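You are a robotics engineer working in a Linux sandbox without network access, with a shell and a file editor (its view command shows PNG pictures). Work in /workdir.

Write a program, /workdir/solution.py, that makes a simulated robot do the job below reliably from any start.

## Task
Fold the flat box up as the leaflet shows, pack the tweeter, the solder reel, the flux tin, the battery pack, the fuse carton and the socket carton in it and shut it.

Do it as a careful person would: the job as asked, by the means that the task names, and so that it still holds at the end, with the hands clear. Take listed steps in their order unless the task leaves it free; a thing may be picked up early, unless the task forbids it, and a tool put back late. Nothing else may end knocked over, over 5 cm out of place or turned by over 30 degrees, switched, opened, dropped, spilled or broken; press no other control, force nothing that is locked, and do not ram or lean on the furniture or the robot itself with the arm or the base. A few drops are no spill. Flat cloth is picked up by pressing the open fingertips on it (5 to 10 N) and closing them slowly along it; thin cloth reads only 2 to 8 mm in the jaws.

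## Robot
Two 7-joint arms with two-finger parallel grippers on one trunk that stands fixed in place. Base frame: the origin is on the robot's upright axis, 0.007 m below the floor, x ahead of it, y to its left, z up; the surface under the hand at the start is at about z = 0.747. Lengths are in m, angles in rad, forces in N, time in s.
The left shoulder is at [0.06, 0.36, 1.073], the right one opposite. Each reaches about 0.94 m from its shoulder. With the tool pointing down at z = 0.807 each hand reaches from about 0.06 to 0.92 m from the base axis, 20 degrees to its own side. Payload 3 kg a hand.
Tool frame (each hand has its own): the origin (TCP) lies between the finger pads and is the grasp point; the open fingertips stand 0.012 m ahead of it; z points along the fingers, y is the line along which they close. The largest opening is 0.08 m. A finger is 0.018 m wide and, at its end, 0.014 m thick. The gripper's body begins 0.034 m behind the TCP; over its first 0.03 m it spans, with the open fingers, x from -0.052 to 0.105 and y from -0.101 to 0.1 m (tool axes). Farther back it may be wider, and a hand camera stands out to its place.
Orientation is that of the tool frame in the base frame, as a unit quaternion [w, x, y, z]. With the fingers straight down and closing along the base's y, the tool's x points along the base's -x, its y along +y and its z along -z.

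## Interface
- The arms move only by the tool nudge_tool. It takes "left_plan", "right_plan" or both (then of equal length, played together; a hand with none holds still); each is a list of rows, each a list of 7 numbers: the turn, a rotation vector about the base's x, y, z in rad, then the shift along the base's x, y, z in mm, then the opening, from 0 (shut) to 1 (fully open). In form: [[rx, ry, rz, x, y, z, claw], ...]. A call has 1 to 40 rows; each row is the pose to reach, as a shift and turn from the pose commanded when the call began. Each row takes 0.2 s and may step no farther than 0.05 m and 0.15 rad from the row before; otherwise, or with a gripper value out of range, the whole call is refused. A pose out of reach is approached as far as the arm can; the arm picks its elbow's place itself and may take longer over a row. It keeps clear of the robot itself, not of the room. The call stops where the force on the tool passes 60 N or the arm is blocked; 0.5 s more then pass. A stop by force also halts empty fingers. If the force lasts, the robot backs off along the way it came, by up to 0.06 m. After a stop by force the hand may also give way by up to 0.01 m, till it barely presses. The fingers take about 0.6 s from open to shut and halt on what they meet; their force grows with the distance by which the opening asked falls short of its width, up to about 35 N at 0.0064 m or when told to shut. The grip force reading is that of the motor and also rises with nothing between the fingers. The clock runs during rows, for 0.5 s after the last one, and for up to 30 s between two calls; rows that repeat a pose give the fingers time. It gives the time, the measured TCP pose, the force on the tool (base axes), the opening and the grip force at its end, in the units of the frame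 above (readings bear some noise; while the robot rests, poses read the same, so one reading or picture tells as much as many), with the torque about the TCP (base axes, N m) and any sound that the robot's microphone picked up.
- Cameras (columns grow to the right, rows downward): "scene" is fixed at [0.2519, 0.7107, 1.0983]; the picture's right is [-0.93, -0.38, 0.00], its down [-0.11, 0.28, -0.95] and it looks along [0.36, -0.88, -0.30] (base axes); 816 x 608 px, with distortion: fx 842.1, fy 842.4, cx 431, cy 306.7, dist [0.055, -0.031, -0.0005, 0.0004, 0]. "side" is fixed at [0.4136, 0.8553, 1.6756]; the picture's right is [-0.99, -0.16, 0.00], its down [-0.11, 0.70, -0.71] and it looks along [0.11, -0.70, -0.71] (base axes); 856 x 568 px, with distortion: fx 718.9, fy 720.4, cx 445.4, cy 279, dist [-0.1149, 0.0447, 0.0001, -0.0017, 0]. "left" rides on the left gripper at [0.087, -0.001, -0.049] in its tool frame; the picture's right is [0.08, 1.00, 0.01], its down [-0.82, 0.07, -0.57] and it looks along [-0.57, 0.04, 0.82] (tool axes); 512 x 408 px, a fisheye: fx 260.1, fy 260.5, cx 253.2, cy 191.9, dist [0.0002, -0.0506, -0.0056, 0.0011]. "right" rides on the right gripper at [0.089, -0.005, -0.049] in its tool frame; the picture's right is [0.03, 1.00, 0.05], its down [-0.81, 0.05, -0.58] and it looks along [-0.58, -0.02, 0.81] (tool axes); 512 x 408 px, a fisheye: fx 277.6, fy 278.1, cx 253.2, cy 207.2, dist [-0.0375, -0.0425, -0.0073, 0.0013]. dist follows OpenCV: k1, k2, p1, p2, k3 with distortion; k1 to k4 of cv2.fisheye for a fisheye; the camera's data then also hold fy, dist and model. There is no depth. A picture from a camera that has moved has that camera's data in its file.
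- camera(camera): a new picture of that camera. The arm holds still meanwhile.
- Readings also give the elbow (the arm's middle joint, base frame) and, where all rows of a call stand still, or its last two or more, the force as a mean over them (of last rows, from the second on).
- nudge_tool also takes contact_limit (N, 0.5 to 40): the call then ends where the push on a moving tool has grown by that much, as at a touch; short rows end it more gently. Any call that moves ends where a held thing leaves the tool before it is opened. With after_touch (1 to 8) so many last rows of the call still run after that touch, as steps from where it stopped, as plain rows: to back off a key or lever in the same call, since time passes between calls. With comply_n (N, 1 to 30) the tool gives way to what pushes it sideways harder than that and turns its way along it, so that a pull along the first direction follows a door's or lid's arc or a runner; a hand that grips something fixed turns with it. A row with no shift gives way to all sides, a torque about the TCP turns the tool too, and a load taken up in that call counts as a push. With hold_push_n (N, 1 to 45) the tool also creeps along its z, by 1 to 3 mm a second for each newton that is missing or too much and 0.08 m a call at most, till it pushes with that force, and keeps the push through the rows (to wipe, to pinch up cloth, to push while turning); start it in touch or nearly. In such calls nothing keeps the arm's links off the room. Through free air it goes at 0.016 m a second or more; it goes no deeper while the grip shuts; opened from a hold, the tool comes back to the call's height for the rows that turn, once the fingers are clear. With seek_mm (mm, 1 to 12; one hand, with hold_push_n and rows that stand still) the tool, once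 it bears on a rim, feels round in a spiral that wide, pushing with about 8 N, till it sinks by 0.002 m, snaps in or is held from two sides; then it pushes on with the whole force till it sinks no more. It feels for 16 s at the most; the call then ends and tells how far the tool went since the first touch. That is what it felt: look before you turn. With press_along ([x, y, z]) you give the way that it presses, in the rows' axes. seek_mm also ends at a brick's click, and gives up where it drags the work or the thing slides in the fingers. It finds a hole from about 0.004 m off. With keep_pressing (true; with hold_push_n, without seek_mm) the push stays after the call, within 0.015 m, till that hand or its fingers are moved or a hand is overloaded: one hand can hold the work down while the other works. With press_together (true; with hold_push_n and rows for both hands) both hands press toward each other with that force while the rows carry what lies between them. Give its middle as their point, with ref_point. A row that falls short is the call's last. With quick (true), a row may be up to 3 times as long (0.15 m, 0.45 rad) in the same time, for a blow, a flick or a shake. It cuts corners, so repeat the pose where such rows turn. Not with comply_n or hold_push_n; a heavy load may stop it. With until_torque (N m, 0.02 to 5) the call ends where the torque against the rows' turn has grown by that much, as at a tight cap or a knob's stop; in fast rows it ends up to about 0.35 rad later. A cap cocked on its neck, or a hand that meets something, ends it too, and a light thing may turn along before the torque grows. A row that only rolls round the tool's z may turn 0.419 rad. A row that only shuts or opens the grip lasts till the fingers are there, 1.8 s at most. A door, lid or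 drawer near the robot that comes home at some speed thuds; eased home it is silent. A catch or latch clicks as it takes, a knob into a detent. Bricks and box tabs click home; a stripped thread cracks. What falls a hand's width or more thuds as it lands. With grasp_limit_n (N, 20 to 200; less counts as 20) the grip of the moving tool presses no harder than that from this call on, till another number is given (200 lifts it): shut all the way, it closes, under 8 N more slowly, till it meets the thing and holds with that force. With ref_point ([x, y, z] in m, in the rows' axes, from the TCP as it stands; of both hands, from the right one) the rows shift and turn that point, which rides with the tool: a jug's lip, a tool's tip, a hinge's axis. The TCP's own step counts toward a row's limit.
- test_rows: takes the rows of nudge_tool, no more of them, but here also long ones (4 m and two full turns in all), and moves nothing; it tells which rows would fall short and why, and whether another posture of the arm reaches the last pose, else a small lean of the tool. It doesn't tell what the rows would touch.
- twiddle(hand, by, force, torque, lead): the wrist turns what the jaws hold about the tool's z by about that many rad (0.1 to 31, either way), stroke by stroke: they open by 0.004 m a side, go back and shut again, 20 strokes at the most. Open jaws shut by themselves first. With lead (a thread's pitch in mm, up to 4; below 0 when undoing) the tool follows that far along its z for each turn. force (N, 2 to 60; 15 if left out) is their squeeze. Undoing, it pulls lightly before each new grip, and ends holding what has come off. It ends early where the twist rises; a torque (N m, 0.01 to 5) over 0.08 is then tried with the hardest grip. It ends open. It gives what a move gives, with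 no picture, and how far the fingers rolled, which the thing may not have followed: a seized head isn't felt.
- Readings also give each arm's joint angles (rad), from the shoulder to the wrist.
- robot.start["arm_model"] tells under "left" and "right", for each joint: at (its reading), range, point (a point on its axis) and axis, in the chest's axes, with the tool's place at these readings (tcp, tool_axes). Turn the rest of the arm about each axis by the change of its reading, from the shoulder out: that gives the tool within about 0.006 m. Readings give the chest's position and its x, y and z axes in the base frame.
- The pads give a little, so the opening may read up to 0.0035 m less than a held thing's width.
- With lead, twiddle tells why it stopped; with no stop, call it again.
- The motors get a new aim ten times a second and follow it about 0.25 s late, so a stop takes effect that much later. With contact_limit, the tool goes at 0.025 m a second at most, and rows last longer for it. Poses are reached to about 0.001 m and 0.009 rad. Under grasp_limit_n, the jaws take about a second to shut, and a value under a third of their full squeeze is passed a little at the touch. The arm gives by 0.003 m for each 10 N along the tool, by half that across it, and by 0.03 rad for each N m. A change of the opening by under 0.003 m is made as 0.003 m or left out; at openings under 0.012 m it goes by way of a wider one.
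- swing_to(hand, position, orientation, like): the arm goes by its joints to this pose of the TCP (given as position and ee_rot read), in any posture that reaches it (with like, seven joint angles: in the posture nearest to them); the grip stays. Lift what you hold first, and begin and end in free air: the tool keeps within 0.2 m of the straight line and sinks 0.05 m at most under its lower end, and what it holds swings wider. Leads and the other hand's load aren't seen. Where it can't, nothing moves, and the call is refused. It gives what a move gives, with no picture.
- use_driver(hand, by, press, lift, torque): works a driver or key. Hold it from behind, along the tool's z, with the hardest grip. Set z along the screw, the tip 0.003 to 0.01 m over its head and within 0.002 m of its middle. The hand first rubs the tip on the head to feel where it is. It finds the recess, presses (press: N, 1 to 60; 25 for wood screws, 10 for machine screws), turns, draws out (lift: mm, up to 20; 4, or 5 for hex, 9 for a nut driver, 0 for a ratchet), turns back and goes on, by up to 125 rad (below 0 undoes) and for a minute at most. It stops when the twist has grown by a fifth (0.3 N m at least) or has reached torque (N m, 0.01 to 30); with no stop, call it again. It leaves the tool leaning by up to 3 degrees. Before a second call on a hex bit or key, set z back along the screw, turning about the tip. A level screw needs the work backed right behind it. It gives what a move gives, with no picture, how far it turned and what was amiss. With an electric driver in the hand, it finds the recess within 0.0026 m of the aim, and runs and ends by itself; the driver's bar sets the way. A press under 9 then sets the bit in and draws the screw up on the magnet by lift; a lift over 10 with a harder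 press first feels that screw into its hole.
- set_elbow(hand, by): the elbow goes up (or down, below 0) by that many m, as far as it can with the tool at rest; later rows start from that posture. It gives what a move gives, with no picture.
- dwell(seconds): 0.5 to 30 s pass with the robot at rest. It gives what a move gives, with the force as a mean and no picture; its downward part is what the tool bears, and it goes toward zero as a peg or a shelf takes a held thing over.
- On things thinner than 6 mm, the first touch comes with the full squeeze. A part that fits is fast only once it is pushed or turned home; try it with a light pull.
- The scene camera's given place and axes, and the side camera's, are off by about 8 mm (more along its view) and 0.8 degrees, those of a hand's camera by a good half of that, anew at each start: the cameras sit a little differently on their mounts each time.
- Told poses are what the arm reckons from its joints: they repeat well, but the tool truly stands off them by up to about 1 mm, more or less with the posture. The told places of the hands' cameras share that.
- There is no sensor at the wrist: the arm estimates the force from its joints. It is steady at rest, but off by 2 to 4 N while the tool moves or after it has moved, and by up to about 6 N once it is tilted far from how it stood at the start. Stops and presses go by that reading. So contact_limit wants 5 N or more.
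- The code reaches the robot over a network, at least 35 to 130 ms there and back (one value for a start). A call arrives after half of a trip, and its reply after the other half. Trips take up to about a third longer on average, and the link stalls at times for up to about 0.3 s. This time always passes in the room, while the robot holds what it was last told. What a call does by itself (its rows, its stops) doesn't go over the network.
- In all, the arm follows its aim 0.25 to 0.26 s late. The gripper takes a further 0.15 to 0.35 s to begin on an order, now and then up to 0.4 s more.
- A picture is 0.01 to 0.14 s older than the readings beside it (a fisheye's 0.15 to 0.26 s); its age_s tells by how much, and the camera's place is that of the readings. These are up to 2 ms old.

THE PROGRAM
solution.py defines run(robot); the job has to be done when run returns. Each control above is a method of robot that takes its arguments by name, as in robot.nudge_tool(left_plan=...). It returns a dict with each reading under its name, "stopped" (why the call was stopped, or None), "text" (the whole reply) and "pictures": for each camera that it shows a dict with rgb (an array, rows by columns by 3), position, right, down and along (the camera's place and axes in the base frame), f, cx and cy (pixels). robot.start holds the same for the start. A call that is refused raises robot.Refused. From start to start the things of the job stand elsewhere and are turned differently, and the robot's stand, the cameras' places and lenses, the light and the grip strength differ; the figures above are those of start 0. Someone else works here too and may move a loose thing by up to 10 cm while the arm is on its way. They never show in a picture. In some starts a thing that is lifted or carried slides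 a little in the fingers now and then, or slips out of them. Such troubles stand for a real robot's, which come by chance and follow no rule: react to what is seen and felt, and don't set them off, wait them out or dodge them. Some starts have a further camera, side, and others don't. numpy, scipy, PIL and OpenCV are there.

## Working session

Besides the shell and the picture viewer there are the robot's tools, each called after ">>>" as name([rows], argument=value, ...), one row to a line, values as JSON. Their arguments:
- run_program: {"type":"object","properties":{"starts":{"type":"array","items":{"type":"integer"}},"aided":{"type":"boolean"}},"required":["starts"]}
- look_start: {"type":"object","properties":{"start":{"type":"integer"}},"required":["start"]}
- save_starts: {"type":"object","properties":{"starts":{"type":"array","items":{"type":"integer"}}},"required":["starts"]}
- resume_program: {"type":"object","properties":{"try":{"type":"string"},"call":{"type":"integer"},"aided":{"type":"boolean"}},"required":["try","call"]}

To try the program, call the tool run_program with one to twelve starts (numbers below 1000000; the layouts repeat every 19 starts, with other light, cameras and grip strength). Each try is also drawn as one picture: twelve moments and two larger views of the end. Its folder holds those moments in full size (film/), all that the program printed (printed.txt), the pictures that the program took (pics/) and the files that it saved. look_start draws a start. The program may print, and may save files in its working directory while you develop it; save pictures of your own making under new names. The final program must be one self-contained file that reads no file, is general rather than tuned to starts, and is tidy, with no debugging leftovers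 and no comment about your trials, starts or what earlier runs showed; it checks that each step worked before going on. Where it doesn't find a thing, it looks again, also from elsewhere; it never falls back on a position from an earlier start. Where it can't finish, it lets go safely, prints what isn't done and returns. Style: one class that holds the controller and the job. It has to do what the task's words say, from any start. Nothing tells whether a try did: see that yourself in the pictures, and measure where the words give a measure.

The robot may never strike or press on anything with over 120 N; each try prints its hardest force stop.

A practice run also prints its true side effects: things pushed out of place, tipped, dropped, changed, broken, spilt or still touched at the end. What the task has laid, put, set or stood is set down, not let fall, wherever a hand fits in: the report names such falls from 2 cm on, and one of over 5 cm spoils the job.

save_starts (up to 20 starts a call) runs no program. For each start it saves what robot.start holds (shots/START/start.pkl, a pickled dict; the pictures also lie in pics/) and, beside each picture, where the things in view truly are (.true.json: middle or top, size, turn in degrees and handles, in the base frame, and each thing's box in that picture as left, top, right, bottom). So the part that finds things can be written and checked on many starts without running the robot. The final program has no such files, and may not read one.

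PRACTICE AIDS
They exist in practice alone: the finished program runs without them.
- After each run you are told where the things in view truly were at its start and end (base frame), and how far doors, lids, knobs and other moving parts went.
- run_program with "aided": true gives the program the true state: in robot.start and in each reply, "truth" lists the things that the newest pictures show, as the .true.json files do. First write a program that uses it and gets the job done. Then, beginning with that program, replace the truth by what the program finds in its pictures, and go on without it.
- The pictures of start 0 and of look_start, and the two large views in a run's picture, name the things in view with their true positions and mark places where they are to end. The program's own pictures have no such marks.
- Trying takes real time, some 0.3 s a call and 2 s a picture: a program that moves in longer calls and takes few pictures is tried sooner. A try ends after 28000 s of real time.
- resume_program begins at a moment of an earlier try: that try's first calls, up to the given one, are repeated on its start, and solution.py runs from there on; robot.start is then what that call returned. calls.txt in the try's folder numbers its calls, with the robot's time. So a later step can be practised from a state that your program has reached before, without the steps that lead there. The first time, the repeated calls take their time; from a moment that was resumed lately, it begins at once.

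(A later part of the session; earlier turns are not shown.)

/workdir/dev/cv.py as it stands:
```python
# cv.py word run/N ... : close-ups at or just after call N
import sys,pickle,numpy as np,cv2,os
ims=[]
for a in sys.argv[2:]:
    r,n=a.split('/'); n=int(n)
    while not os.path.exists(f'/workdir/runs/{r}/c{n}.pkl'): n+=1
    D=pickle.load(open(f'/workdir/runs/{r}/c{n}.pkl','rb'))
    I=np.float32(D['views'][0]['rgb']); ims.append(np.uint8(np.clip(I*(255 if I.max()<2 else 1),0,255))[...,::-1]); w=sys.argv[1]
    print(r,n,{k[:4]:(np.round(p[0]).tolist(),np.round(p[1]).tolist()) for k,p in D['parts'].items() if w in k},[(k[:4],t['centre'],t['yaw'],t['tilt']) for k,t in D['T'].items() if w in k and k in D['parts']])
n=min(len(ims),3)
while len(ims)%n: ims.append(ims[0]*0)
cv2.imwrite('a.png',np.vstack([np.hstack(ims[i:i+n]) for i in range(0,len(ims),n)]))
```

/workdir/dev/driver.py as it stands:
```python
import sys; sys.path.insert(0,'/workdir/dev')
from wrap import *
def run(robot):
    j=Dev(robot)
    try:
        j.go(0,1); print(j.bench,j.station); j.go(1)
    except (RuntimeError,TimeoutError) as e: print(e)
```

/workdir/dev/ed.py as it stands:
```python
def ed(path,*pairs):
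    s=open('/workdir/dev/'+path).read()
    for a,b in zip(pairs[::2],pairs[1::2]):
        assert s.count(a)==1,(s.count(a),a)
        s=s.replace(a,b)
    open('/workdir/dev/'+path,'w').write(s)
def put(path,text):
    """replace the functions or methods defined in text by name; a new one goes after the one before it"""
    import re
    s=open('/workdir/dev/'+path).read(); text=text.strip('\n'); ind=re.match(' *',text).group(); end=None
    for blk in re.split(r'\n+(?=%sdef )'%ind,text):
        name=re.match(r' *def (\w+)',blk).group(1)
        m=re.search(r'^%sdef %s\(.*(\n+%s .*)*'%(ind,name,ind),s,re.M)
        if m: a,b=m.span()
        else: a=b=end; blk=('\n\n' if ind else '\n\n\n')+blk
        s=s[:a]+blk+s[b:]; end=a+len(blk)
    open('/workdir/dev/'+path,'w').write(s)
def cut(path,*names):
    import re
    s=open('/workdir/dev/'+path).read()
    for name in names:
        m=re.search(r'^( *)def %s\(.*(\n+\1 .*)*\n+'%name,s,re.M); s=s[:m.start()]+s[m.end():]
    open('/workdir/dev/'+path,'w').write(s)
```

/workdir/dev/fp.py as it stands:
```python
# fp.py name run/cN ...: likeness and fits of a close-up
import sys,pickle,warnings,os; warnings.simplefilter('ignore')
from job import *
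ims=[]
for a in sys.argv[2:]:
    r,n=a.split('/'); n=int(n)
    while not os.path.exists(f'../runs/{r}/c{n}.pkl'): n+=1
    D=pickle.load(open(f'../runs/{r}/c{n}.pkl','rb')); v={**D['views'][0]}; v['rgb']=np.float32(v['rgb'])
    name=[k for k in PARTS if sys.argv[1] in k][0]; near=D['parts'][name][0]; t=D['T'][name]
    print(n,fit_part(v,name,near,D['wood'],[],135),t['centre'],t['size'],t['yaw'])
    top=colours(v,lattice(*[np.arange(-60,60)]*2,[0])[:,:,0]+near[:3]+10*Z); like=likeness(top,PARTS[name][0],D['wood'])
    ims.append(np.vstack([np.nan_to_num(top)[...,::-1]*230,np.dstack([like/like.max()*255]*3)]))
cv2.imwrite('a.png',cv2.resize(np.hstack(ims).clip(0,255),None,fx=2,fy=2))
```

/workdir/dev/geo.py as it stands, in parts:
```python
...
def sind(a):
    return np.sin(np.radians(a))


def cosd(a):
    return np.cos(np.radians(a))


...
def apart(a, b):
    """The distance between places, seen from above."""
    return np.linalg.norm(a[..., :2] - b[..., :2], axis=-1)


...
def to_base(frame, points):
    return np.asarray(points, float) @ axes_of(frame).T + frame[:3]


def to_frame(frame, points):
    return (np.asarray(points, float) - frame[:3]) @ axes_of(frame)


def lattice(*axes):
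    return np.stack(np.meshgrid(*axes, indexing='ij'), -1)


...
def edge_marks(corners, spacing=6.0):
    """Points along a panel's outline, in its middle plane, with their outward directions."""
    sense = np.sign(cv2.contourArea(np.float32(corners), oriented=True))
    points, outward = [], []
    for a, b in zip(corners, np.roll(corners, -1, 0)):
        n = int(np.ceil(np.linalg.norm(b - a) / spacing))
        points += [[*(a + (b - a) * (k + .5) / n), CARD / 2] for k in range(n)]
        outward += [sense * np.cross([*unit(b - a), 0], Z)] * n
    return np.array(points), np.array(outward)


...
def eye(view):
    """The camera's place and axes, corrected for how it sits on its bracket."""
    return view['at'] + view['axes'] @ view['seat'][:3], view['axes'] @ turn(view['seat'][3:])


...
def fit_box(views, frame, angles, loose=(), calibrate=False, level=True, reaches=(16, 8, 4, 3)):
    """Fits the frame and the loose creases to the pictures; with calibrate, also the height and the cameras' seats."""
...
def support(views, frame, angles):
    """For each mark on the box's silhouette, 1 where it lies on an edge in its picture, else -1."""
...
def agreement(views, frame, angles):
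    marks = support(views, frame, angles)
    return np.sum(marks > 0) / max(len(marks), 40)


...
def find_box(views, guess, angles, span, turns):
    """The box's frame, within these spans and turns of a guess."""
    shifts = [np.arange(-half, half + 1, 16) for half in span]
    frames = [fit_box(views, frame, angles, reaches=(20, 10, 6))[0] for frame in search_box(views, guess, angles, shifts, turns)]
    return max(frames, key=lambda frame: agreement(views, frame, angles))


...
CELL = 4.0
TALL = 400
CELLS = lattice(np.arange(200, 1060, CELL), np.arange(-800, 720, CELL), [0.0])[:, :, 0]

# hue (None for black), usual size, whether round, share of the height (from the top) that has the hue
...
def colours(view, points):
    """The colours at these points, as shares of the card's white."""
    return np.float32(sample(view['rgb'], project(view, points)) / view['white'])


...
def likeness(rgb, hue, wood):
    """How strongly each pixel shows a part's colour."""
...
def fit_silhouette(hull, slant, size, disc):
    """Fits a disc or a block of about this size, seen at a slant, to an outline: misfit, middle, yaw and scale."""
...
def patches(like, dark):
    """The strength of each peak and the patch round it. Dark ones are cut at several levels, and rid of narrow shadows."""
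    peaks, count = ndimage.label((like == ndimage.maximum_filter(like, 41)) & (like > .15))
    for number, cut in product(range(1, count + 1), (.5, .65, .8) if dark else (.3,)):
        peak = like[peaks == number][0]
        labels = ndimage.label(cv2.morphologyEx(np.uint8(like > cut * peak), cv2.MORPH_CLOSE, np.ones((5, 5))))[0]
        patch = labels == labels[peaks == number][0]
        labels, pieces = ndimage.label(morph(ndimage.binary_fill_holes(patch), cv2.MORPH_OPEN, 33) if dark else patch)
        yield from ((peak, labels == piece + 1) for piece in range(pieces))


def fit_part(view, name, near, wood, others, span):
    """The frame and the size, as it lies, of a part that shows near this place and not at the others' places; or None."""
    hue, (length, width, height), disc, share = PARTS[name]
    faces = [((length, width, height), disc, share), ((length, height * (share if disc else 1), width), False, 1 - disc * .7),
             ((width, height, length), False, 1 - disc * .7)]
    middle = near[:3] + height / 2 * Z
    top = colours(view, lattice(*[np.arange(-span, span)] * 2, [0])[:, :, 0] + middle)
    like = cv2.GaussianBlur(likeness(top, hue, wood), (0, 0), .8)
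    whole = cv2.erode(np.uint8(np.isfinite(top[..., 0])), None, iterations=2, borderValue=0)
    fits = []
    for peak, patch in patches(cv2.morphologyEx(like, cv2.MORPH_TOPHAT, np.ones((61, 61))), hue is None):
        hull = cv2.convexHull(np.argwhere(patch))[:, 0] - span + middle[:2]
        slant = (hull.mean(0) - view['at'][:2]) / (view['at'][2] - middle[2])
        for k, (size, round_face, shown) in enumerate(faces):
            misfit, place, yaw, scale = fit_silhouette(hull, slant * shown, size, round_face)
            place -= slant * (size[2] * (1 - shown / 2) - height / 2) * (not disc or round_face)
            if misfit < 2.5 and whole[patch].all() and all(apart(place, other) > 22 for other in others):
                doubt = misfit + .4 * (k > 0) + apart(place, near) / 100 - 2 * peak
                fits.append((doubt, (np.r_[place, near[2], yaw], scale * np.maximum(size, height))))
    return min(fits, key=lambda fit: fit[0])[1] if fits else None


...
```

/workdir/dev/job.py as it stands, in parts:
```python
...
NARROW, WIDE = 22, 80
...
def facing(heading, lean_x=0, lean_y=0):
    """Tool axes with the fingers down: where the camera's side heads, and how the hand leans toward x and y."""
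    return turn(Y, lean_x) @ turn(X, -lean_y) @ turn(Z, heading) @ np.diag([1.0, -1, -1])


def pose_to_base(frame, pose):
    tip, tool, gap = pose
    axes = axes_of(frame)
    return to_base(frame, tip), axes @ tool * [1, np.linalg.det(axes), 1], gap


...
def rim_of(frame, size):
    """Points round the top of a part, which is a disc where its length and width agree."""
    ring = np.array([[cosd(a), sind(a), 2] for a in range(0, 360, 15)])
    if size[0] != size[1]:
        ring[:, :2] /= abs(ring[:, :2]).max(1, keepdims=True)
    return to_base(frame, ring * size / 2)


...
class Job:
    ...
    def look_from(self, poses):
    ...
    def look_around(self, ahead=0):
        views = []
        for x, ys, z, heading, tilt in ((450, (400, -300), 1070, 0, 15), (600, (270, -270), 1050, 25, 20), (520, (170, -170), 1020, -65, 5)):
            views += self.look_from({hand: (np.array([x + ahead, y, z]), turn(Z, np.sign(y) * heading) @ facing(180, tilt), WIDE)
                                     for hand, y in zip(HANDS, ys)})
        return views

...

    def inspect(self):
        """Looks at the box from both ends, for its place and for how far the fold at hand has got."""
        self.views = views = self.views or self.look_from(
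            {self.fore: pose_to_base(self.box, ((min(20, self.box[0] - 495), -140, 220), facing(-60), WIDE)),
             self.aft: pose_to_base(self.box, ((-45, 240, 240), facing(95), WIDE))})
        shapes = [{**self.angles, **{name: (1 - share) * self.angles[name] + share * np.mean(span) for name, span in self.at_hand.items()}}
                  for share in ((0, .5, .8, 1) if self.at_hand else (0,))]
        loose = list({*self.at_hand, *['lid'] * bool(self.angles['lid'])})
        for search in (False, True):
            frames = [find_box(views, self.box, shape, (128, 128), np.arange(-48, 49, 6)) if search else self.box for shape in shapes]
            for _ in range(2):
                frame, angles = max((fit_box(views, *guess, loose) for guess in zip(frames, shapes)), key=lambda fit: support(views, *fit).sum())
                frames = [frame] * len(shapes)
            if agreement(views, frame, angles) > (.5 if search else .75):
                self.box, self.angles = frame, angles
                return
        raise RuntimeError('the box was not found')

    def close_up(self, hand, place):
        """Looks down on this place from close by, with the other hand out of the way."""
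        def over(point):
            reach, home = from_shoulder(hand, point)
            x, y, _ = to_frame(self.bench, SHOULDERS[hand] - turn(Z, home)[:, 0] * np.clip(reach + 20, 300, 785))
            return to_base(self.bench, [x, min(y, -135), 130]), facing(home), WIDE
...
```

```bash
cd /workdir/dev; ls ../runs/133_start76 | grep -E "^c[0-9]" | tr '\n' ' '; python cv.py flux 133_start76/464 133_start76/470 133_start76/490 133_start76/495 133_start76/519 133_start76/644 2>&1 | grep -v -e Warn -e float32 | cut -c1-250; ./F 133_start76 436 448 | cut -c1-120;  ./F 133_start76 478 508 | cut -c1-120
```

```text
c423.pkl c435.pkl c440.pkl c452.pkl c464.pkl c467.pkl c470.pkl c474.pkl c478.pkl c492.pkl c495.pkl c499.pkl c508.pkl c519.pkl c522.pkl c644.pkl c649.pkl c652.pkl c656.pkl c660.pkl 133_start76 464 {'flux': ([444.0, 280.0, 747.0, -133.0], [38.0, 38.0, 18.0])} [('flux', [0.537, 0.164, 0.756], -159.0, 180)]
133_start76 470 {'flux': ([537.0, 164.0, 747.0, -159.0], [38.0, 38.0, 18.0])} [('flux', [0.537, 0.164, 0.756], -159.0, 180)]
133_start76 492 {'flux': ([458.0, 1.0, 747.0, 180.0], [56, 56, 23])} [('flux', [0.458, 0.001, 0.759], -76.0, 180)]
133_start76 495 {'flux': ([458.0, 1.0, 747.0, -76.0], [38.0, 38.0, 18.0])} [('flux', [0.458, 0.001, 0.759], -76.0, 180)]
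133_start76 519 {'flux': ([458.0, 1.0, 747.0, -76.0], [38.0, 38.0, 18.0])} [('flux', [0.458, 0.001, 0.759], -76.0, 180)]
133_start76 644 {'flux': ([458.0, 1.0, 747.0, -76.0], [38.0, 38.0, 18.0])} [('flux', [0.458, 0.001, 0.759], -76.0, 180)]
436 close_up:418 l[119 -293 190] f[0 1 1] r[0 117 190] f[-1 -1 -1] g78 b[1 1 1]
437 close_up:418 l[113 -294 156] f[0 -1 0] r[8 267 224] f[0 0 0] g78 b[1 1 1]
438 close_up:418 l[110 -295 130] f[-1 -1 1] r[13 380 250] f[0 -1 -1] g78 b[1 1 1]
441 hover:262 l[-1 -187 95] f[0 0 1] g62 b[1 1 1]
444 take:486 l[-1 -187 6] f[-1 0 0] g39 b[1 1 1]
445 run:16 l[-1 -188 96] f[-2 1 -1] g39 b[1 1 1]
446 run:17 l[0 -94 95] f[-1 0 -2] g24 b[1 1 1]
447 rise:276 l[0 -94 110] f[-2 0 -1] g34 r[13 381 250] f[0 0 1] g78 b[1 1 1]
479 hover:262 l[0 -135 95] f[-1 0 1] g60 b[1 1 1]
482 take:486 l[0 -134 6] f[1 -1 0] g36 b[1 1 1]
483 carry:521 l[0 -134 71] f[-1 0 0] g36 b[1 1 1]
484 carry:522 l[50 40 71] f[-2 0 -1] g36 b[1 1 1]
487 carry:532 l[50 40 38] f[0 0 0] g48 b[1 1 1]
488 carry:533 l[51 40 103] f[-2 1 -1] g48 b[1 1 1]
489 close_up:418 l[33 51 130] f[-1 1 0] r[12 381 250] f[0 0 0] g78 b[1 1 1]
493 close_up:418 l[17 62 129] f[1 0 1] r[13 381 250] f[-1 1 1] g78 b[1 1 1]
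496 close_up:418 l[-16 18 129] f[-2 -1 0] r[12 381 250] f[1 -1 0] g78 b[1 1 1]
500 hover:262 l[-80 -245 95] f[-1 1 3] g65 b[1 1 1]
503 take:486 l[-80 -245 6] f[0 0 0] g42 b[1 1 1]
504 run:16 l[-80 -245 96] f[0 0 -1] g35 b[1 1 1]
505 rise:276 l[-80 -245 110] f[-1 -1 1] g45 r[12 381 250] f[-1 -1 0] g78 b[1 1 1]
506 close_up:418 l[-100 -244 130] f[-1 1 1] r[12 381 250] f[-1 -1 0] g78 b[1 1 1]
```

View /workdir/dev/a.png

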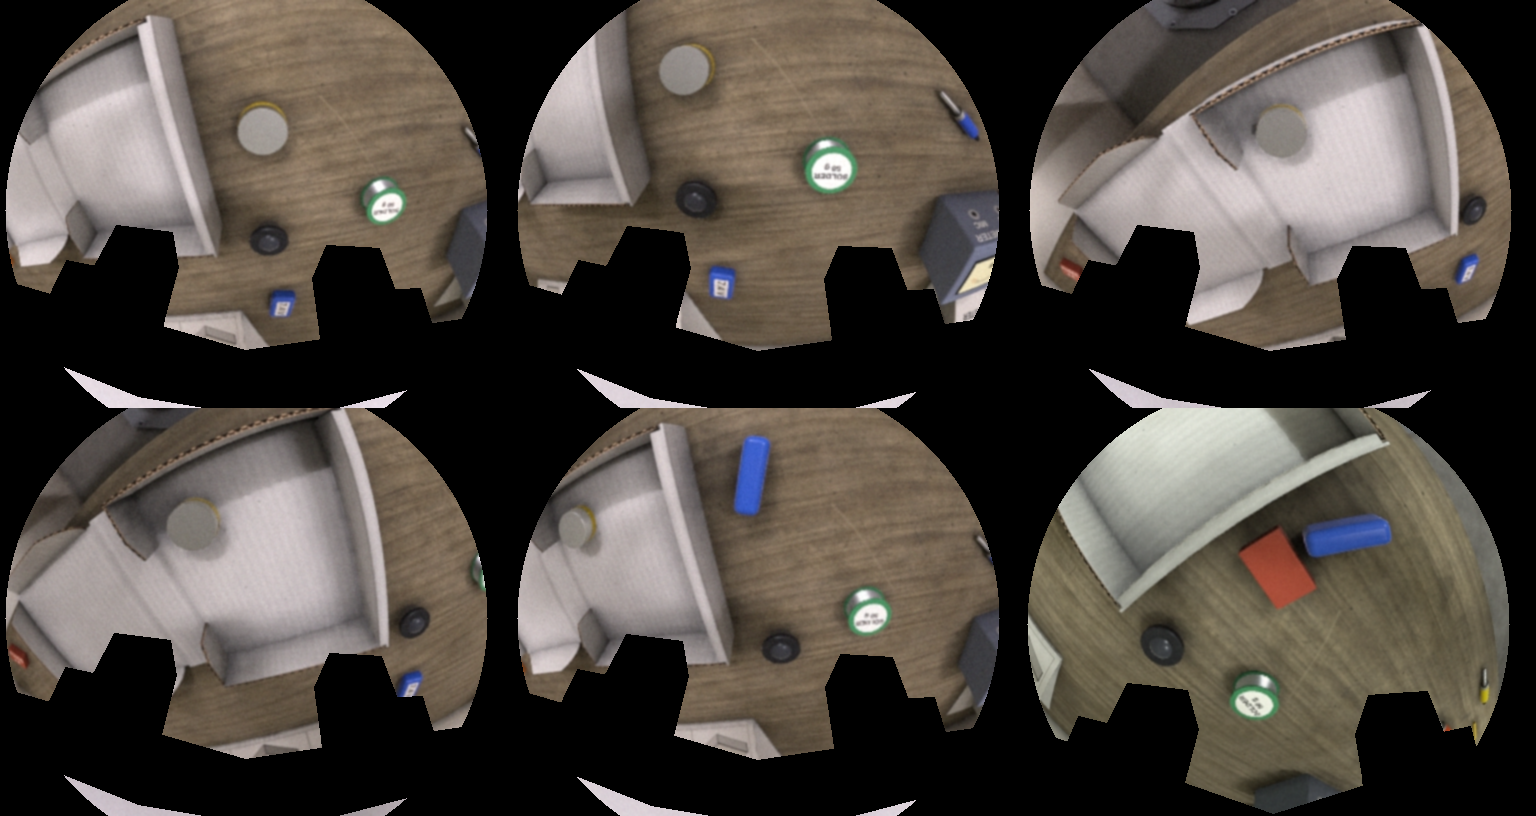

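```bash
cd /workdir/dev; cat > hc.py <<'EOF'
import sys,pickle,warnings,os,glob; warnings.simplefilter('ignore')
from job import *
np.set_printoptions(precision=2,suppress=True,linewidth=200)
def load(f):
    D=pickle.load(open(f,'rb')); v={**D['views'][0]}; v['rgb']=np.float32(v['rgb']); return D,v
def circ(v,near,p1,p2):
    span=135; mid=near[:3]+19*Z
    top=np.nan_to_num(colours(v,lattice(*[np.arange(-span,span)]*2,[0])[:,:,0]+mid))
    c=cv2.HoughCircles(np.uint8(np.clip(top[...,2]*250,0,255)),cv2.HOUGH_GRADIENT_ALT,1,20,param1=p1,param2=p2,minRadius=14,maxRadius=23)
    return [(mid[:2]+[r-span,k-span],rad,top[int(r)-7:int(r)+8,int(k)-7:int(k)+8]) for k,r,rad in ([] if c is None else c[0])]
if __name__=='__main__':
  for f,name in [('132_start63/c759','tweeter')]+[(f'133_start76/c{n}','flux tin') for n in (464,467,470,474,478,492,495,519)]:
    D,v=load(f'../runs/{f}.pkl'); t=np.array(D['T'][name]['centre'])*1000; near=np.r_[t[:2]+[20,10],D['box'][2]]
    print(f,end=' ')
    for p1,p2 in ((200,.8),(100,.8),(100,.6),(60,.7)):
        print('|',[(round(apart(p,t),1),round(float(r),1)) for p,r,c in circ(v,near,p1,p2)],end='')
    c=colours(v,lattice(*[np.arange(-7,8)]*2,[0])[:,:,0]+t+9*Z); print(c.mean((0,1)),c.std((0,1)))
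  L=[]
  for f in glob.glob('../runs/1[123]*/c[0-9]*.pkl'):
    D,v=load(f); T=D['T'].get('tweeter')
    if not T or T['tilt']>10: continue
    t=np.array(T['centre'])*1000
    if apart(t,v['at'])>120: continue
    c=colours(v,lattice(*[np.arange(-13,14)]*2,[0])[:,:,0]+t+9*Z)
    if np.isfinite(c).all(): L.append((np.median(c),D['wood'].mean(),f))
  L.sort(); print(len(L),np.percentile([l[0] for l in L],[0,10,50,90,97,100]),L[-6:])
  for n in (770,789):
    D,v=load(f'../runs/132_start63/c{n}.pkl'); print(np.median(colours(v,lattice(*[np.arange(-13,14)]*2,[0])[:,:,0]+D['parts']['tweeter'][0][:3]+17*Z)))
EOF
python hc.py | sed 's/np.float64//g; s/np.float32//g' | cut -c1-600
```

```text
132_start63/c759 | [((1.4), 18.1)]| [((1.4), 18.1), ((143.6), 18.6)]| [((143.6), 18.6), ((1.4), 18.1)]| [((143.6), 18.5), ((1.4), 18.1)][0.64 0.64 0.61] [0.01 0.01 0.01]
133_start76/c464 | [((140.0), 18.5), ((111.1), 19.8), ((1.0), 18.6)]| [((140.0), 18.5), ((1.0), 18.6), ((113.8), 19.0)]| [((140.0), 18.5), ((113.8), 19.2), ((1.0), 18.6)]| [((140.0), 18.5), ((113.8), 19.2), ((1.0), 18.6)][0.81 0.82 0.8 ] [0.01 0.01 0.01]
133_start76/c467 | [((140.0), 18.6), ((110.4), 19.3), ((1.4), 18.6)]| [((140.0), 18.6), ((112.4), 20.0), ((1.4), 18.6)]| [((140.0), 18.6), ((112.4), 20.1), ((1.4), 18.6)]| [((140.0), 18.6), ((112.4), 20.1), ((1.4), 18.6)][0.78 0.79 0.77] [0.01 0.01 0.01]
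133_start76/c470 | [((139.3), 19.1), ((2.0), 18.6), ((109.0), 17.3)]| [((139.3), 19.1), ((2.0), 18.6)]| [((139.3), 19.1), ((2.0), 18.6), ((108.9), 17.6)]| [((139.3), 19.1), ((2.0), 18.6), ((108.9), 18.0)][0.72 0.73 0.72] [0.01 0.01 0.01]
133_start76/c474 | [((1.4), 18.8), ((111.4), 19.6)]| [((1.4), 18.8)]| [((112.4), 19.4), ((1.4), 18.8)]| [((1.4), 18.8)][0.81 0.83 0.77] [0.01 0.01 0.01]
133_start76/c478 | [((109.7), 19.0), ((139.3), 18.3), ((1.4), 18.6)]| [((139.3), 18.3), ((112.1), 19.6), ((1.4), 18.6)]| [((112.1), 18.8), ((139.3), 18.4), ((1.4), 18.6)]| [((112.1), 19.2), ((139.3), 18.3), ((1.4), 18.6)][0.75 0.76 0.74] [0.01 0.01 0.01]
133_start76/c492 | [((1.0), 19.8), ((99.3), 17.9)]| [((1.0), 19.8)]| [((1.0), 19.8), ((99.3), 18.3)]| [((3.2), 19.3), ((99.3), 18.2)][0.68 0.69 0.67] [0.01 0.01 0.01]
133_start76/c495 | [((3.2), 19.8)]| [((3.2), 19.8)]| [((3.2), 19.7), ((87.4), 18.7)]| [((3.2), 19.8)][0.62 0.63 0.6 ] [0.01 0.01 0.01]
133_start76/c519 | [((1.0), 19.7)]| [((1.0), 19.7)]| [((1.0), 19.2)]| [((1.0), 19.2)][0.68 0.69 0.66] [0.01 0.01 0.01]
295 [0.16 0.2  0.26 0.33 0.36 0.41] [((0.36232814), (0.500809), '../runs/113_start27/c743.pkl'), ((0.36893854), (0.49968994), '../runs/122_start27/c1155.pkl'), ((0.37220994), (0.49968994), '../runs/122_start27/c759.pkl'), ((0.376971), (0.5491522), '../runs/132_start67/c56.pkl'), ((0.3839257), (0.49968994), '../runs/122_start27/c138.pkl'), ((0.4077671), (0.500809), '../runs/113_start27/c95.pkl')]
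0.52347195
0.42175484
```

```bash
cd /workdir/dev; cat > tw.py <<'EOF'
from hc import *
from multiprocessing import Pool
def one(f):
    D,view=load(f); T=D['T'].get('tweeter'); wood=D['wood']; out=[]
    if not T: return out
    t=np.array(T['centre'])*1000; name='tweeter'; span=135
    at,ax=eye(view); near=np.r_[(at+ax[:,2]*(D['box'][2]-at[2])/ax[2,2]*.75)[:2],D['box'][2]]
    hue, (length, width, height), disc, share = PARTS[name]
    faces = [((length, width, height), disc, share), ((length, height * (share if disc else 1), width), False, 1 - disc * .7),((width, height, length), False, 1 - disc * .7)]
    middle = near[:3] + height / 2 * Z
    top = colours(view, lattice(*[np.arange(-span, span)] * 2, [0])[:, :, 0] + middle)
    like = cv2.GaussianBlur(likeness(top, hue, wood), (0, 0), .8)
    whole = cv2.erode(np.uint8(np.isfinite(top[..., 0])), None, iterations=2, borderValue=0)
    others=[p for k,(p,_) in D['parts'].items() if k!=name]; best={}
    for peak, patch in patches(cv2.morphologyEx(like, cv2.MORPH_TOPHAT, np.ones((61, 61))), hue is None):
        hull = cv2.convexHull(np.argwhere(patch))[:, 0] - span + middle[:2]
        slant = (hull.mean(0) - view['at'][:2]) / (view['at'][2] - middle[2])
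        for k, (size, round_face, shown) in enumerate(faces):
            misfit, place, yaw, scale = fit_silhouette(hull, slant * shown, size, round_face)
            if misfit<2.5 and whole[patch].all() and all(apart(place,o)>22 for o in others):
                kind='true' if apart(place,t)<15 else 'box' if (abs(to_frame(D['box'],[*place,0])[:2]-[0,100])<[130,220]).all() else 'else'
                d=misfit-2*peak
                if kind not in best or d<best[kind][0]: best[kind]=(d,peak,misfit,scale,np.median(top[patch]),np.median(top[patch])/wood.mean())
    out=[(k,*v,f) for k,v in best.items()]
    for p,r,c in circ(view,near,200,.8):
        if c.size and c.std()<.045 and c.mean()>.45: out.append(('grey',r,c.std(),c.mean(),0,0,0,f))
    return out
if __name__=='__main__':
    cv2.setNumThreads(1)
    R=sum(Pool(4).map(one,glob.glob('../runs/1[123]*/c[0-9]*.pkl')),[]); pickle.dump(R,open('tw.pkl','wb'))
    for kind in ('true','box','else'):
        A=np.array([r[2:7] for r in R if r[0]==kind]); print(kind,len(A)); print(np.percentile(A,[0,2,10,50,90,98,100],axis=0).T)
    print([(r[-1][8:-4],np.round(r[1:4],3).tolist()) for r in R if r[0]=='grey'])
EOF
nproc; time python tw.py | cut -c1-2500 | sed -E 's/([0-9]\.[0-9]{3})[0-9]+/\1/g'
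```

```text
2
true 357
[[0.45 0.5  0.54 0.6  0.6  0.6  0.6 ]
 [0.16 0.21 0.26 0.39 0.61 0.78 1.41]
 [0.88 0.88 0.9  0.96 1.05 1.08 1.14]
 [0.15 0.16 0.18 0.22 0.27 0.31 0.4 ]
 [0.32 0.36 0.38 0.46 0.56 0.64 0.8 ]]
box 176
[[0.15 0.16 0.18 0.29 0.53 0.6  0.6 ]
 [0.29 0.45 0.6  1.02 1.87 2.26 2.44]
 [0.88 0.88 0.88 0.9  1.01 1.11 1.14]
 [0.16 0.19 0.23 0.36 0.52 0.55 0.61]
 [0.37 0.39 0.49 0.73 1.03 1.12 1.24]]
else 111
[[0.15 0.15 0.16 0.21 0.47 0.58 0.6 ]
 [0.46 0.48 0.75 1.36 2.06 2.32 2.5 ]
 [0.88 0.88 0.88 0.92 1.12 1.14 1.14]
 [0.15 0.16 0.19 0.32 0.4  0.45 0.49]
 [0.32 0.32 0.42 0.68 0.83 0.87 0.92]]
[('132_start63/c759', [18.172, 0.017, 0.630]), ('132_start71/c64', [17.506, 0.014, 0.945]), ('133_start76/c467', [18.600, 0.014, 0.783]), ('133_start76/c470', [18.535, 0.014, 0.726]), ('133_start76/c495', [19.923, 0.014, 0.616]), ('133_start76/c492', [19.768, 0.013, 0.685]), ('133_start76/c464', [18.648, 0.014, 0.813]), ('133_start76/c474', [18.665, 0.025, 0.804]), ('133_start76/c478', [18.559, 0.014, 0.751]), ('132_start58/c700', [18.379, 0.028, 0.662]), ('132_start62/c67', [18.179, 0.021, 1.044]), ('122_start31/c132', [19.968, 0.010, 1.044]), ('122_start31/c219', [19.965, 0.010, 0.814]), ('122_start31/c57', [19.639, 0.013, 1.141]), ('122_start49/c48', [19.705, 0.018, 0.933]), ('122_start27/c142', [17.329, 0.014, 0.929]), ('132_start56/c687', [19.292, 0.028, 0.578])]
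real	2m51.295s
user	5m32.010s
sys	0m4.476s
```

```bash
cd /workdir/dev; cat > tw2.py <<'EOF'
from hc import *
R=pickle.load(open('tw.pkl','rb'))
for pk,mf in ((.4,2.5),(.4,1.5),(.44,1.),(.44,.85)): print(pk,mf,[sum(r[0]==k and r[2]>pk and r[3]<mf for r in R) for k in ('true','box','else')])
print([(r[-1][8:-4],*np.round(r[2:5],2).tolist()) for r in R if r[0]=='true' and (r[3]>.85 or r[2]<.49)])
ims=[]
for r in R:
    if r[0]=='grey' and '133' not in r[-1]:
        D,view=load(r[-1]); at,ax=eye(view); near=np.r_[(at+ax[:,2]*(D['box'][2]-at[2])/ax[2,2]*.75)[:2],D['box'][2]]
        for p,rad,c in circ(view,near,200,.8):
            if abs(rad-r[1])<.001:
                ims.append(np.nan_to_num(colours(view,lattice(*[np.arange(-60,60)]*2,[0])[:,:,0]+[*p,near[2]+19]))[...,::-1]*200)
                print(r[-1][8:-4],min((round(apart(p,np.array(t['centre'])*1000)),k,t.get('tilt')) for k,t in D['T'].items() if 'centre' in t),round(apart(p,at)))
cv2.imwrite('a.png',np.hstack(ims).clip(0,255))
EOF
python tw2.py | cut -c1-900
```

```text
0.4 2.5 [np.int64(357), np.int64(46), np.int64(19)]
0.4 1.5 [np.int64(357), np.int64(41), np.int64(15)]
0.44 1.0 [np.int64(355), np.int64(21), np.int64(8)]
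0.44 0.85 [np.int64(352), np.int64(17), np.int64(3)]
[('132_start72/c68', 0.47, 0.33, 1.04), ('132_start72/c735', 0.48, 0.58, 1.02), ('132_start63/c121', 0.48, 0.37, 1.07), ('113_start27/c691', 0.59, 0.97, 1.07), ('113_start33/c513', 0.49, 0.44, 0.97), ('132_start64/c741', 0.6, 0.86, 1.02), ('122_start27/c714', 0.59, 1.11, 1.01), ('122_start47/c647', 0.6, 1.41, 1.14), ('122_start44/c118', 0.45, 0.31, 1.05), ('113_start25/c694', 0.6, 0.91, 1.05)]
132_start63/c759 (2, 'tweeter', 180) 75
132_start71/c64 (62, 'flat box lid flap', None) 30
132_start58/c700 (18, 'flat box right back ear', None) 27
132_start62/c67 (27, 'flat box left front ear', None) 218
122_start31/c132 (19, 'flat box left front ear', None) 92
122_start31/c219 (23, 'flat box left front ear', None) 145
122_start31/c57 (12, 'flat box left front ear', None) 213
122_start49/c48 (23, 'flat box left front ear', None) 172
122_start27/c142 (56, 'flat box lid flap', None) 119
132_start56/c687 (10, 'flat box right back ear', None) 124[ WARN:0@0.370] global loadsave.cpp:1063 imwrite_ Unsupported depth image for selected encoder is fallbacked to CV_8U.
```

View /workdir/dev/a.png

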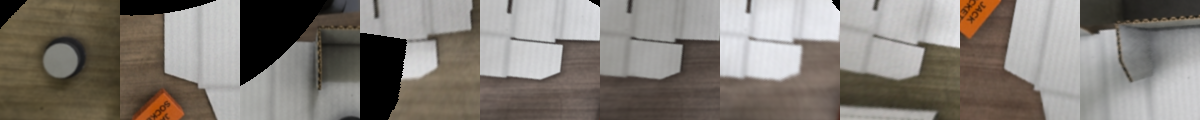

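```bash
cd /workdir/dev; cat > tw3.py <<'EOF'
from hc import *
R=pickle.load(open('tw.pkl','rb'))
def nr(D,view):
    at,ax=eye(view); return np.r_[(at+ax[:,2]*(D['box'][2]-at[2])/ax[2,2]*.75)[:2],D['box'][2]]
ring=np.array([[cosd(a),sind(a),0] for a in range(0,360,10)])
for r in R:
    if r[0]=='grey':
        D,view=load(r[-1]); near=nr(D,view)
        for p,rad,c in circ(view,near,200,.8):
            if abs(rad-r[1])<.001:
                a,b=np.nan_to_num(colours(view,np.multiply.outer([rad-2.5,rad+2.5],ring)+[*p,near[2]+19]))
                print(r[-1][8:-4],np.percentile(abs(a-b).max(1),[10,20,30]),round(a.std(),3))
ims=[]
for r in R:
    if r[0] in('box','else') and r[2]>.4 and r[3]<1.1:
        D,view=load(r[-1]); near=nr(D,view); t=np.array(D['T']['tweeter']['centre'])*1000
        f=fit_part(view,'tweeter',near,D['wood'],[t]+[p for k,(p,_) in D['parts'].items() if k!='tweeter'],135)
        if f: ims.append(np.nan_to_num(colours(view,lattice(*[np.arange(-45,45)]*2,[0])[:,:,0]+f[0][:3]+10*Z))[...,::-1]*255)
while len(ims)%12: ims.append(ims[0]*0)
cv2.imwrite('a.png',np.uint8(np.vstack([np.hstack(ims[i:i+12]) for i in range(0,len(ims),12)]).clip(0,255)))
EOF
python tw3.py | cut -c1-900
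```

```text
132_start63/c759 [0.34 0.36 0.39] 0.021
132_start71/c64 [0.01 0.02 0.04] 0.023
133_start76/c467 [0.37 0.38 0.39] 0.019
133_start76/c470 [0.33 0.34 0.36] 0.034
133_start76/c495 [0.06 0.06 0.09] 0.028
133_start76/c492 [0.08 0.08 0.1 ] 0.05
133_start76/c464 [0.39 0.41 0.43] 0.022
133_start76/c474 [0.35 0.37 0.39] 0.032
133_start76/c478 [0.38 0.39 0.4 ] 0.021
132_start58/c700 [0.01 0.02 0.04] 0.137
132_start62/c67 [0.02 0.12 0.21] 0.191
122_start31/c132 [0.01 0.01 0.03] 0.065
122_start31/c219 [0.01 0.02 0.02] 0.059
122_start31/c57 [0.02 0.02 0.08] 0.082
122_start49/c48 [0.01 0.01 0.03] 0.069
122_start27/c142 [0.02 0.03 0.04] 0.076
132_start56/c687 [0.03 0.04 0.05] 0.067
```

View /workdir/dev/a.png

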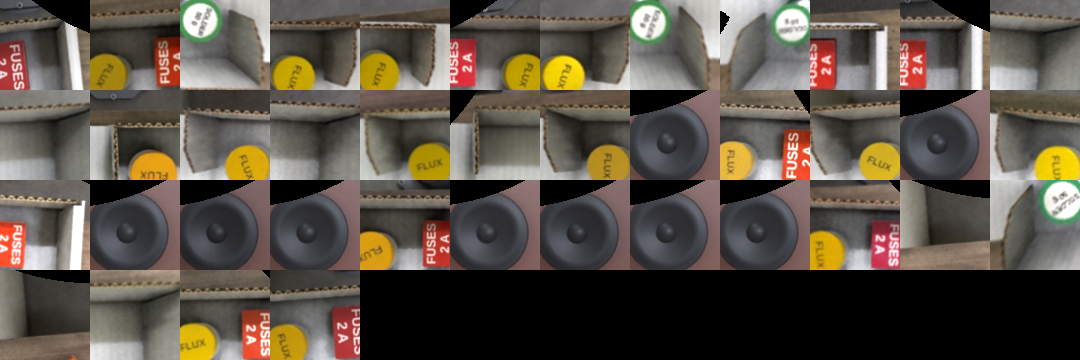

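```bash
cd /workdir/dev; cat > tw4.py <<'EOF'
from hc import *
from multiprocessing import Pool
R=pickle.load(open('tw.pkl','rb'))
def nr(D,view):
    at,ax=eye(view); return np.r_[(at+ax[:,2]*(D['box'][2]-at[2])/ax[2,2]*.75)[:2],D['box'][2]]
ring=np.array([[cosd(a),sind(a),0] for a in range(0,360,10)])
def one(r):
    D,view=load(r[-1]); near=nr(D,view); t=np.array(D['T']['tweeter']['centre'])*1000
    f=fit_part(view,'tweeter',near if r[0]!='true' else np.r_[t[:2],near[2]],D['wood'],[t]*(r[0]!='true')+[p for k,(p,_) in D['parts'].items() if k!='tweeter'],135 if r[0]!='true' else 55)
    if f:
        a,b=np.log(.02+np.nan_to_num(colours(view,np.multiply.outer(f[1][0]/2+np.array([-3,3]),ring)+f[0][:3]+17*Z)))
        return r[0],r[-1][8:-4],*np.percentile((b-a).max(1),[15,30,50]),apart(t,view['at'])
if __name__=='__main__':
    cv2.setNumThreads(1)
    O=[o for o in Pool(2).map(one,[r for r in R if r[0]!='grey']) if o]
    for k in ('true','box','else'): print(k,np.percentile([o[2:5] for o in O if o[0]==k],[0,1,3,10,50,90,97,99,100],axis=0).T)
    print([(o[1],*np.round(o[2:],2).tolist()) for o in sorted([o for o in O if o[0]=='true'],key=lambda o:o[3])[:8]])
EOF
time python tw4.py | cut -c1-900
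```

```text
true [[-0.02  0.07  0.14  0.24  0.51  0.94  1.12  1.2   1.29]
 [ 0.18  0.22  0.31  0.43  0.69  1.06  1.2   1.28  1.34]
 [ 0.3   0.4   0.44  0.54  0.89  1.19  1.3   1.33  1.39]]
box [[-0.24 -0.24 -0.16 -0.04  0.03  0.1   0.16  0.21  0.23]
 [-0.09 -0.08 -0.02  0.03  0.09  0.23  0.35  0.38  0.45]
 [ 0.05  0.05  0.07  0.09  0.14  0.43  0.6   0.64  0.65]]
else [[-2.05 -2.01 -0.31 -0.08 -0.02  0.03  0.04  0.06  0.13]
 [-0.15 -0.05 -0.04 -0.01  0.03  0.09  0.1   0.2   0.25]
 [-0.02 -0.01  0.02  0.03  0.07  0.26  0.39  0.4   0.42]]
[('113_start32/c69', -0.02, 0.18, 0.53, 219.94), ('132_start73/c58', 0.0, 0.19, 0.48, 97.93), ('133_start76/c478', 0.05, 0.21, 0.43, 185.67), ('132_start72/c105', 0.16, 0.22, 0.3, 69.68), ('132_start72/c702', 0.17, 0.23, 0.31, 68.94), ('132_start62/c67', 0.11, 0.24, 0.44, 160.42), ('133_start76/c649', -0.0, 0.26, 0.41, 184.34), ('132_start64/c71', 0.14, 0.29, 0.52, 134.77)]
real	1m4.365s
user	2m6.178s
sys	0m1.120s
```

```bash
cd /workdir/dev; python - <<'EOF'
from ed import *
ed('geo.py',"& (like > .15))","& (like > (.3 if dark else .15)))",
"def fit_part(view, name, near, wood, others, span):",
'''def bare_discs(view, near, span):
    """The places of plain grey discs with a rim all round: the metal bottoms of parts that lie upside down."""
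    top = np.nan_to_num(colours(view, lattice(*[np.arange(-span, span)] * 2, [0])[:, :, 0] + near))
    circles = cv2.HoughCircles(np.uint8(255 * top[..., 2].clip(0, 1)), cv2.HOUGH_GRADIENT_ALT, 1, 20, None, 200, .8, 14, 23)
    for y, x, radius in [] if circles is None else circles[0]:
        place = near + [x - span, y - span, 0]
        core, inside, outside = colours(view, place + np.multiply.outer([11, radius - 2.5, radius + 2.5], RING))
        if core.std() < .035 and core.mean() > .45 and np.percentile(abs(outside / inside - 1).max(1), 15) > .06:
            yield place[:2]


def fit_part(view, name, near, wood, others, span):''',
'''    fits = []
    for peak, patch in''','''    fits = [(0, place, 180, np.array(faces[0][0], float)) for place in bare_discs(view, near[:3] + height * Z, span) if share < .5]
    for peak, patch in''',
'''            if misfit < 2.5 and whole[patch].all() and all(apart(place, other) > 22 for other in others):
                doubt = misfit + .4 * (k > 0) + apart(place, near) / 100 - 2 * peak
                fits.append((doubt, (np.r_[place, near[2], yaw], scale * np.maximum(size, height))))
    return min(fits, key=lambda fit: fit[0])[1] if fits else None
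''','''            if misfit < 2.5 and whole[patch].all():
                fits.append((misfit + .4 * (k > 0) - 2 * peak, place, yaw, scale * np.maximum(size, height)))
    for _, place, yaw, size in sorted(fits, key=lambda fit: fit[0] + apart(fit[1], near) / 100):
        if all(apart(place, other) > 22 for other in others):
            return np.r_[place, near[2], yaw], size
''',
"TALL = 400\n","TALL = 400\nRING = np.array([[cosd(a), sind(a), 0] for a in range(0, 360, 15)])\n")
ed('job.py','''    ring = np.array([[cosd(a), sind(a), 2] for a in range(0, 360, 15)])
    if size[0] != size[1]:
        ring[:, :2] /= abs(ring[:, :2]).max(1, keepdims=True)
    return to_base(frame, ring * size / 2)''','''    ring = RING if size[0] == size[1] else RING / abs(RING).max(1, keepdims=True)
    return to_base(frame, (ring / 2 + Z) * size)''')
EOF
cat > tw5.py <<'EOF'
from hc import *
from multiprocessing import Pool
def one(f):
    D,view=load(f); at,ax=eye(view); near=np.r_[(at+ax[:,2]*(D['box'][2]-at[2])/ax[2,2]*.75)[:2],D['box'][2]+19]
    return [(f[8:-4],min((round(apart(p,np.array(t['centre'])*1000)),k[-8:]) for k,t in D['T'].items() if 'centre' in t)) for p in bare_discs(view,near,135)]
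if __name__=='__main__':
    cv2.setNumThreads(1)
    print(sum(Pool(2).map(one,sorted(glob.glob('../runs/1[123]*/c[0-9]*.pkl'))),[]))
EOF
time python tw5.py; python fp.py tweeter 132_start63/759 132_start63/770 2>&1 | grep -v WARN | cut -c1-200;  python fp.py flux 133_start76/492 133_start76/470 2>&1 | grep -v WARN | cut -c1-200
```

```text
[('132_start63/c759', (2, 'tweeter')), ('133_start76/c464', (2, 'flux tin')), ('133_start76/c467', (2, 'flux tin')), ('133_start76/c470', (2, 'flux tin')), ('133_start76/c474', (1, 'flux tin')), ('133_start76/c478', (2, 'flux tin')), ('133_start76/c495', (4, 'flux tin'))]
759 (array([ 455.83520185, -309.55806144,  749.95727107,  180.        ]), array([42., 42., 19.])) [0.455, -0.309, 0.761] [0.044, 0.044, 0.022] -121.0
770 None [0.455, -0.309, 0.761] [0.044, 0.044, 0.022] -121.0
492 (array([457.3       ,   3.6       , 747.01100932, 180.        ]), array([41., 41., 18.])) [0.458, 0.001, 0.759] [0.038, 0.038, 0.018] -76.0
470 (array([537.        , 165.        , 747.01100932, 180.        ]), array([41., 41., 18.])) [0.537, 0.164, 0.756] [0.038, 0.038, 0.018] -159.0
real	0m5.431s
user	0m6.908s
sys	0m3.196s
```

```bash
cd /workdir/dev; python - <<'EOF'
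from ed import *
ed('geo.py',"core.std() < .035","core.std() < .05")
put('job.py','''
    def inspect(self):
        """Looks at the box from both ends; if it is not there, all over the bench."""
        self.views = self.views or self.look_from(
            {self.fore: pose_to_base(self.box, ((min(20, self.box[0] - 495), -140, 220), facing(-60), WIDE)),
             self.aft: pose_to_base(self.box, ((-45, 240, 240), facing(95), WIDE))})
        if not (self.locate(self.views, 0) or self.locate(self.views, 128)):
            self.locate(self.look_around(), 320)
            raise RuntimeError('the box is not where it was')

    def locate(self, views, span):
        """Updates the box's place, searching within this span, and how far the fold at hand has got."""
        shapes = [{**self.angles, **{name: (1 - share) * self.angles[name] + share * np.mean(ends) for name, ends in self.at_hand.items()}}
                  for share in ((0, .5, .8, 1) if self.at_hand else (0,))]
        loose = list({*self.at_hand, *['lid'] * bool(self.angles['lid'])})
        frames = [find_box(views, self.box, shape, (span, span), np.arange(-48, 49, 6)) if span else self.box for shape in shapes]
        for _ in range(2):
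            frame, angles = max((fit_box(views, *guess, loose) for guess in zip(frames, shapes)), key=lambda fit: support(views, *fit).sum())
            frames = [frame] * len(shapes)
        if agreement(views, frame, angles) > (.5 if span else .75):
            self.box, self.angles = frame, angles
            return True
''')
EOF
python tw5.py; cp driver.py ../solution.py; cp job.py job_ctx16a.py; python -c "import job"
```

```text
[('132_start63/c759', (2, 'tweeter')), ('133_start76/c464', (2, 'flux tin')), ('133_start76/c467', (2, 'flux tin')), ('133_start76/c470', (2, 'flux tin')), ('133_start76/c474', (1, 'flux tin')), ('133_start76/c478', (2, 'flux tin')), ('133_start76/c495', (4, 'flux tin'))]
```

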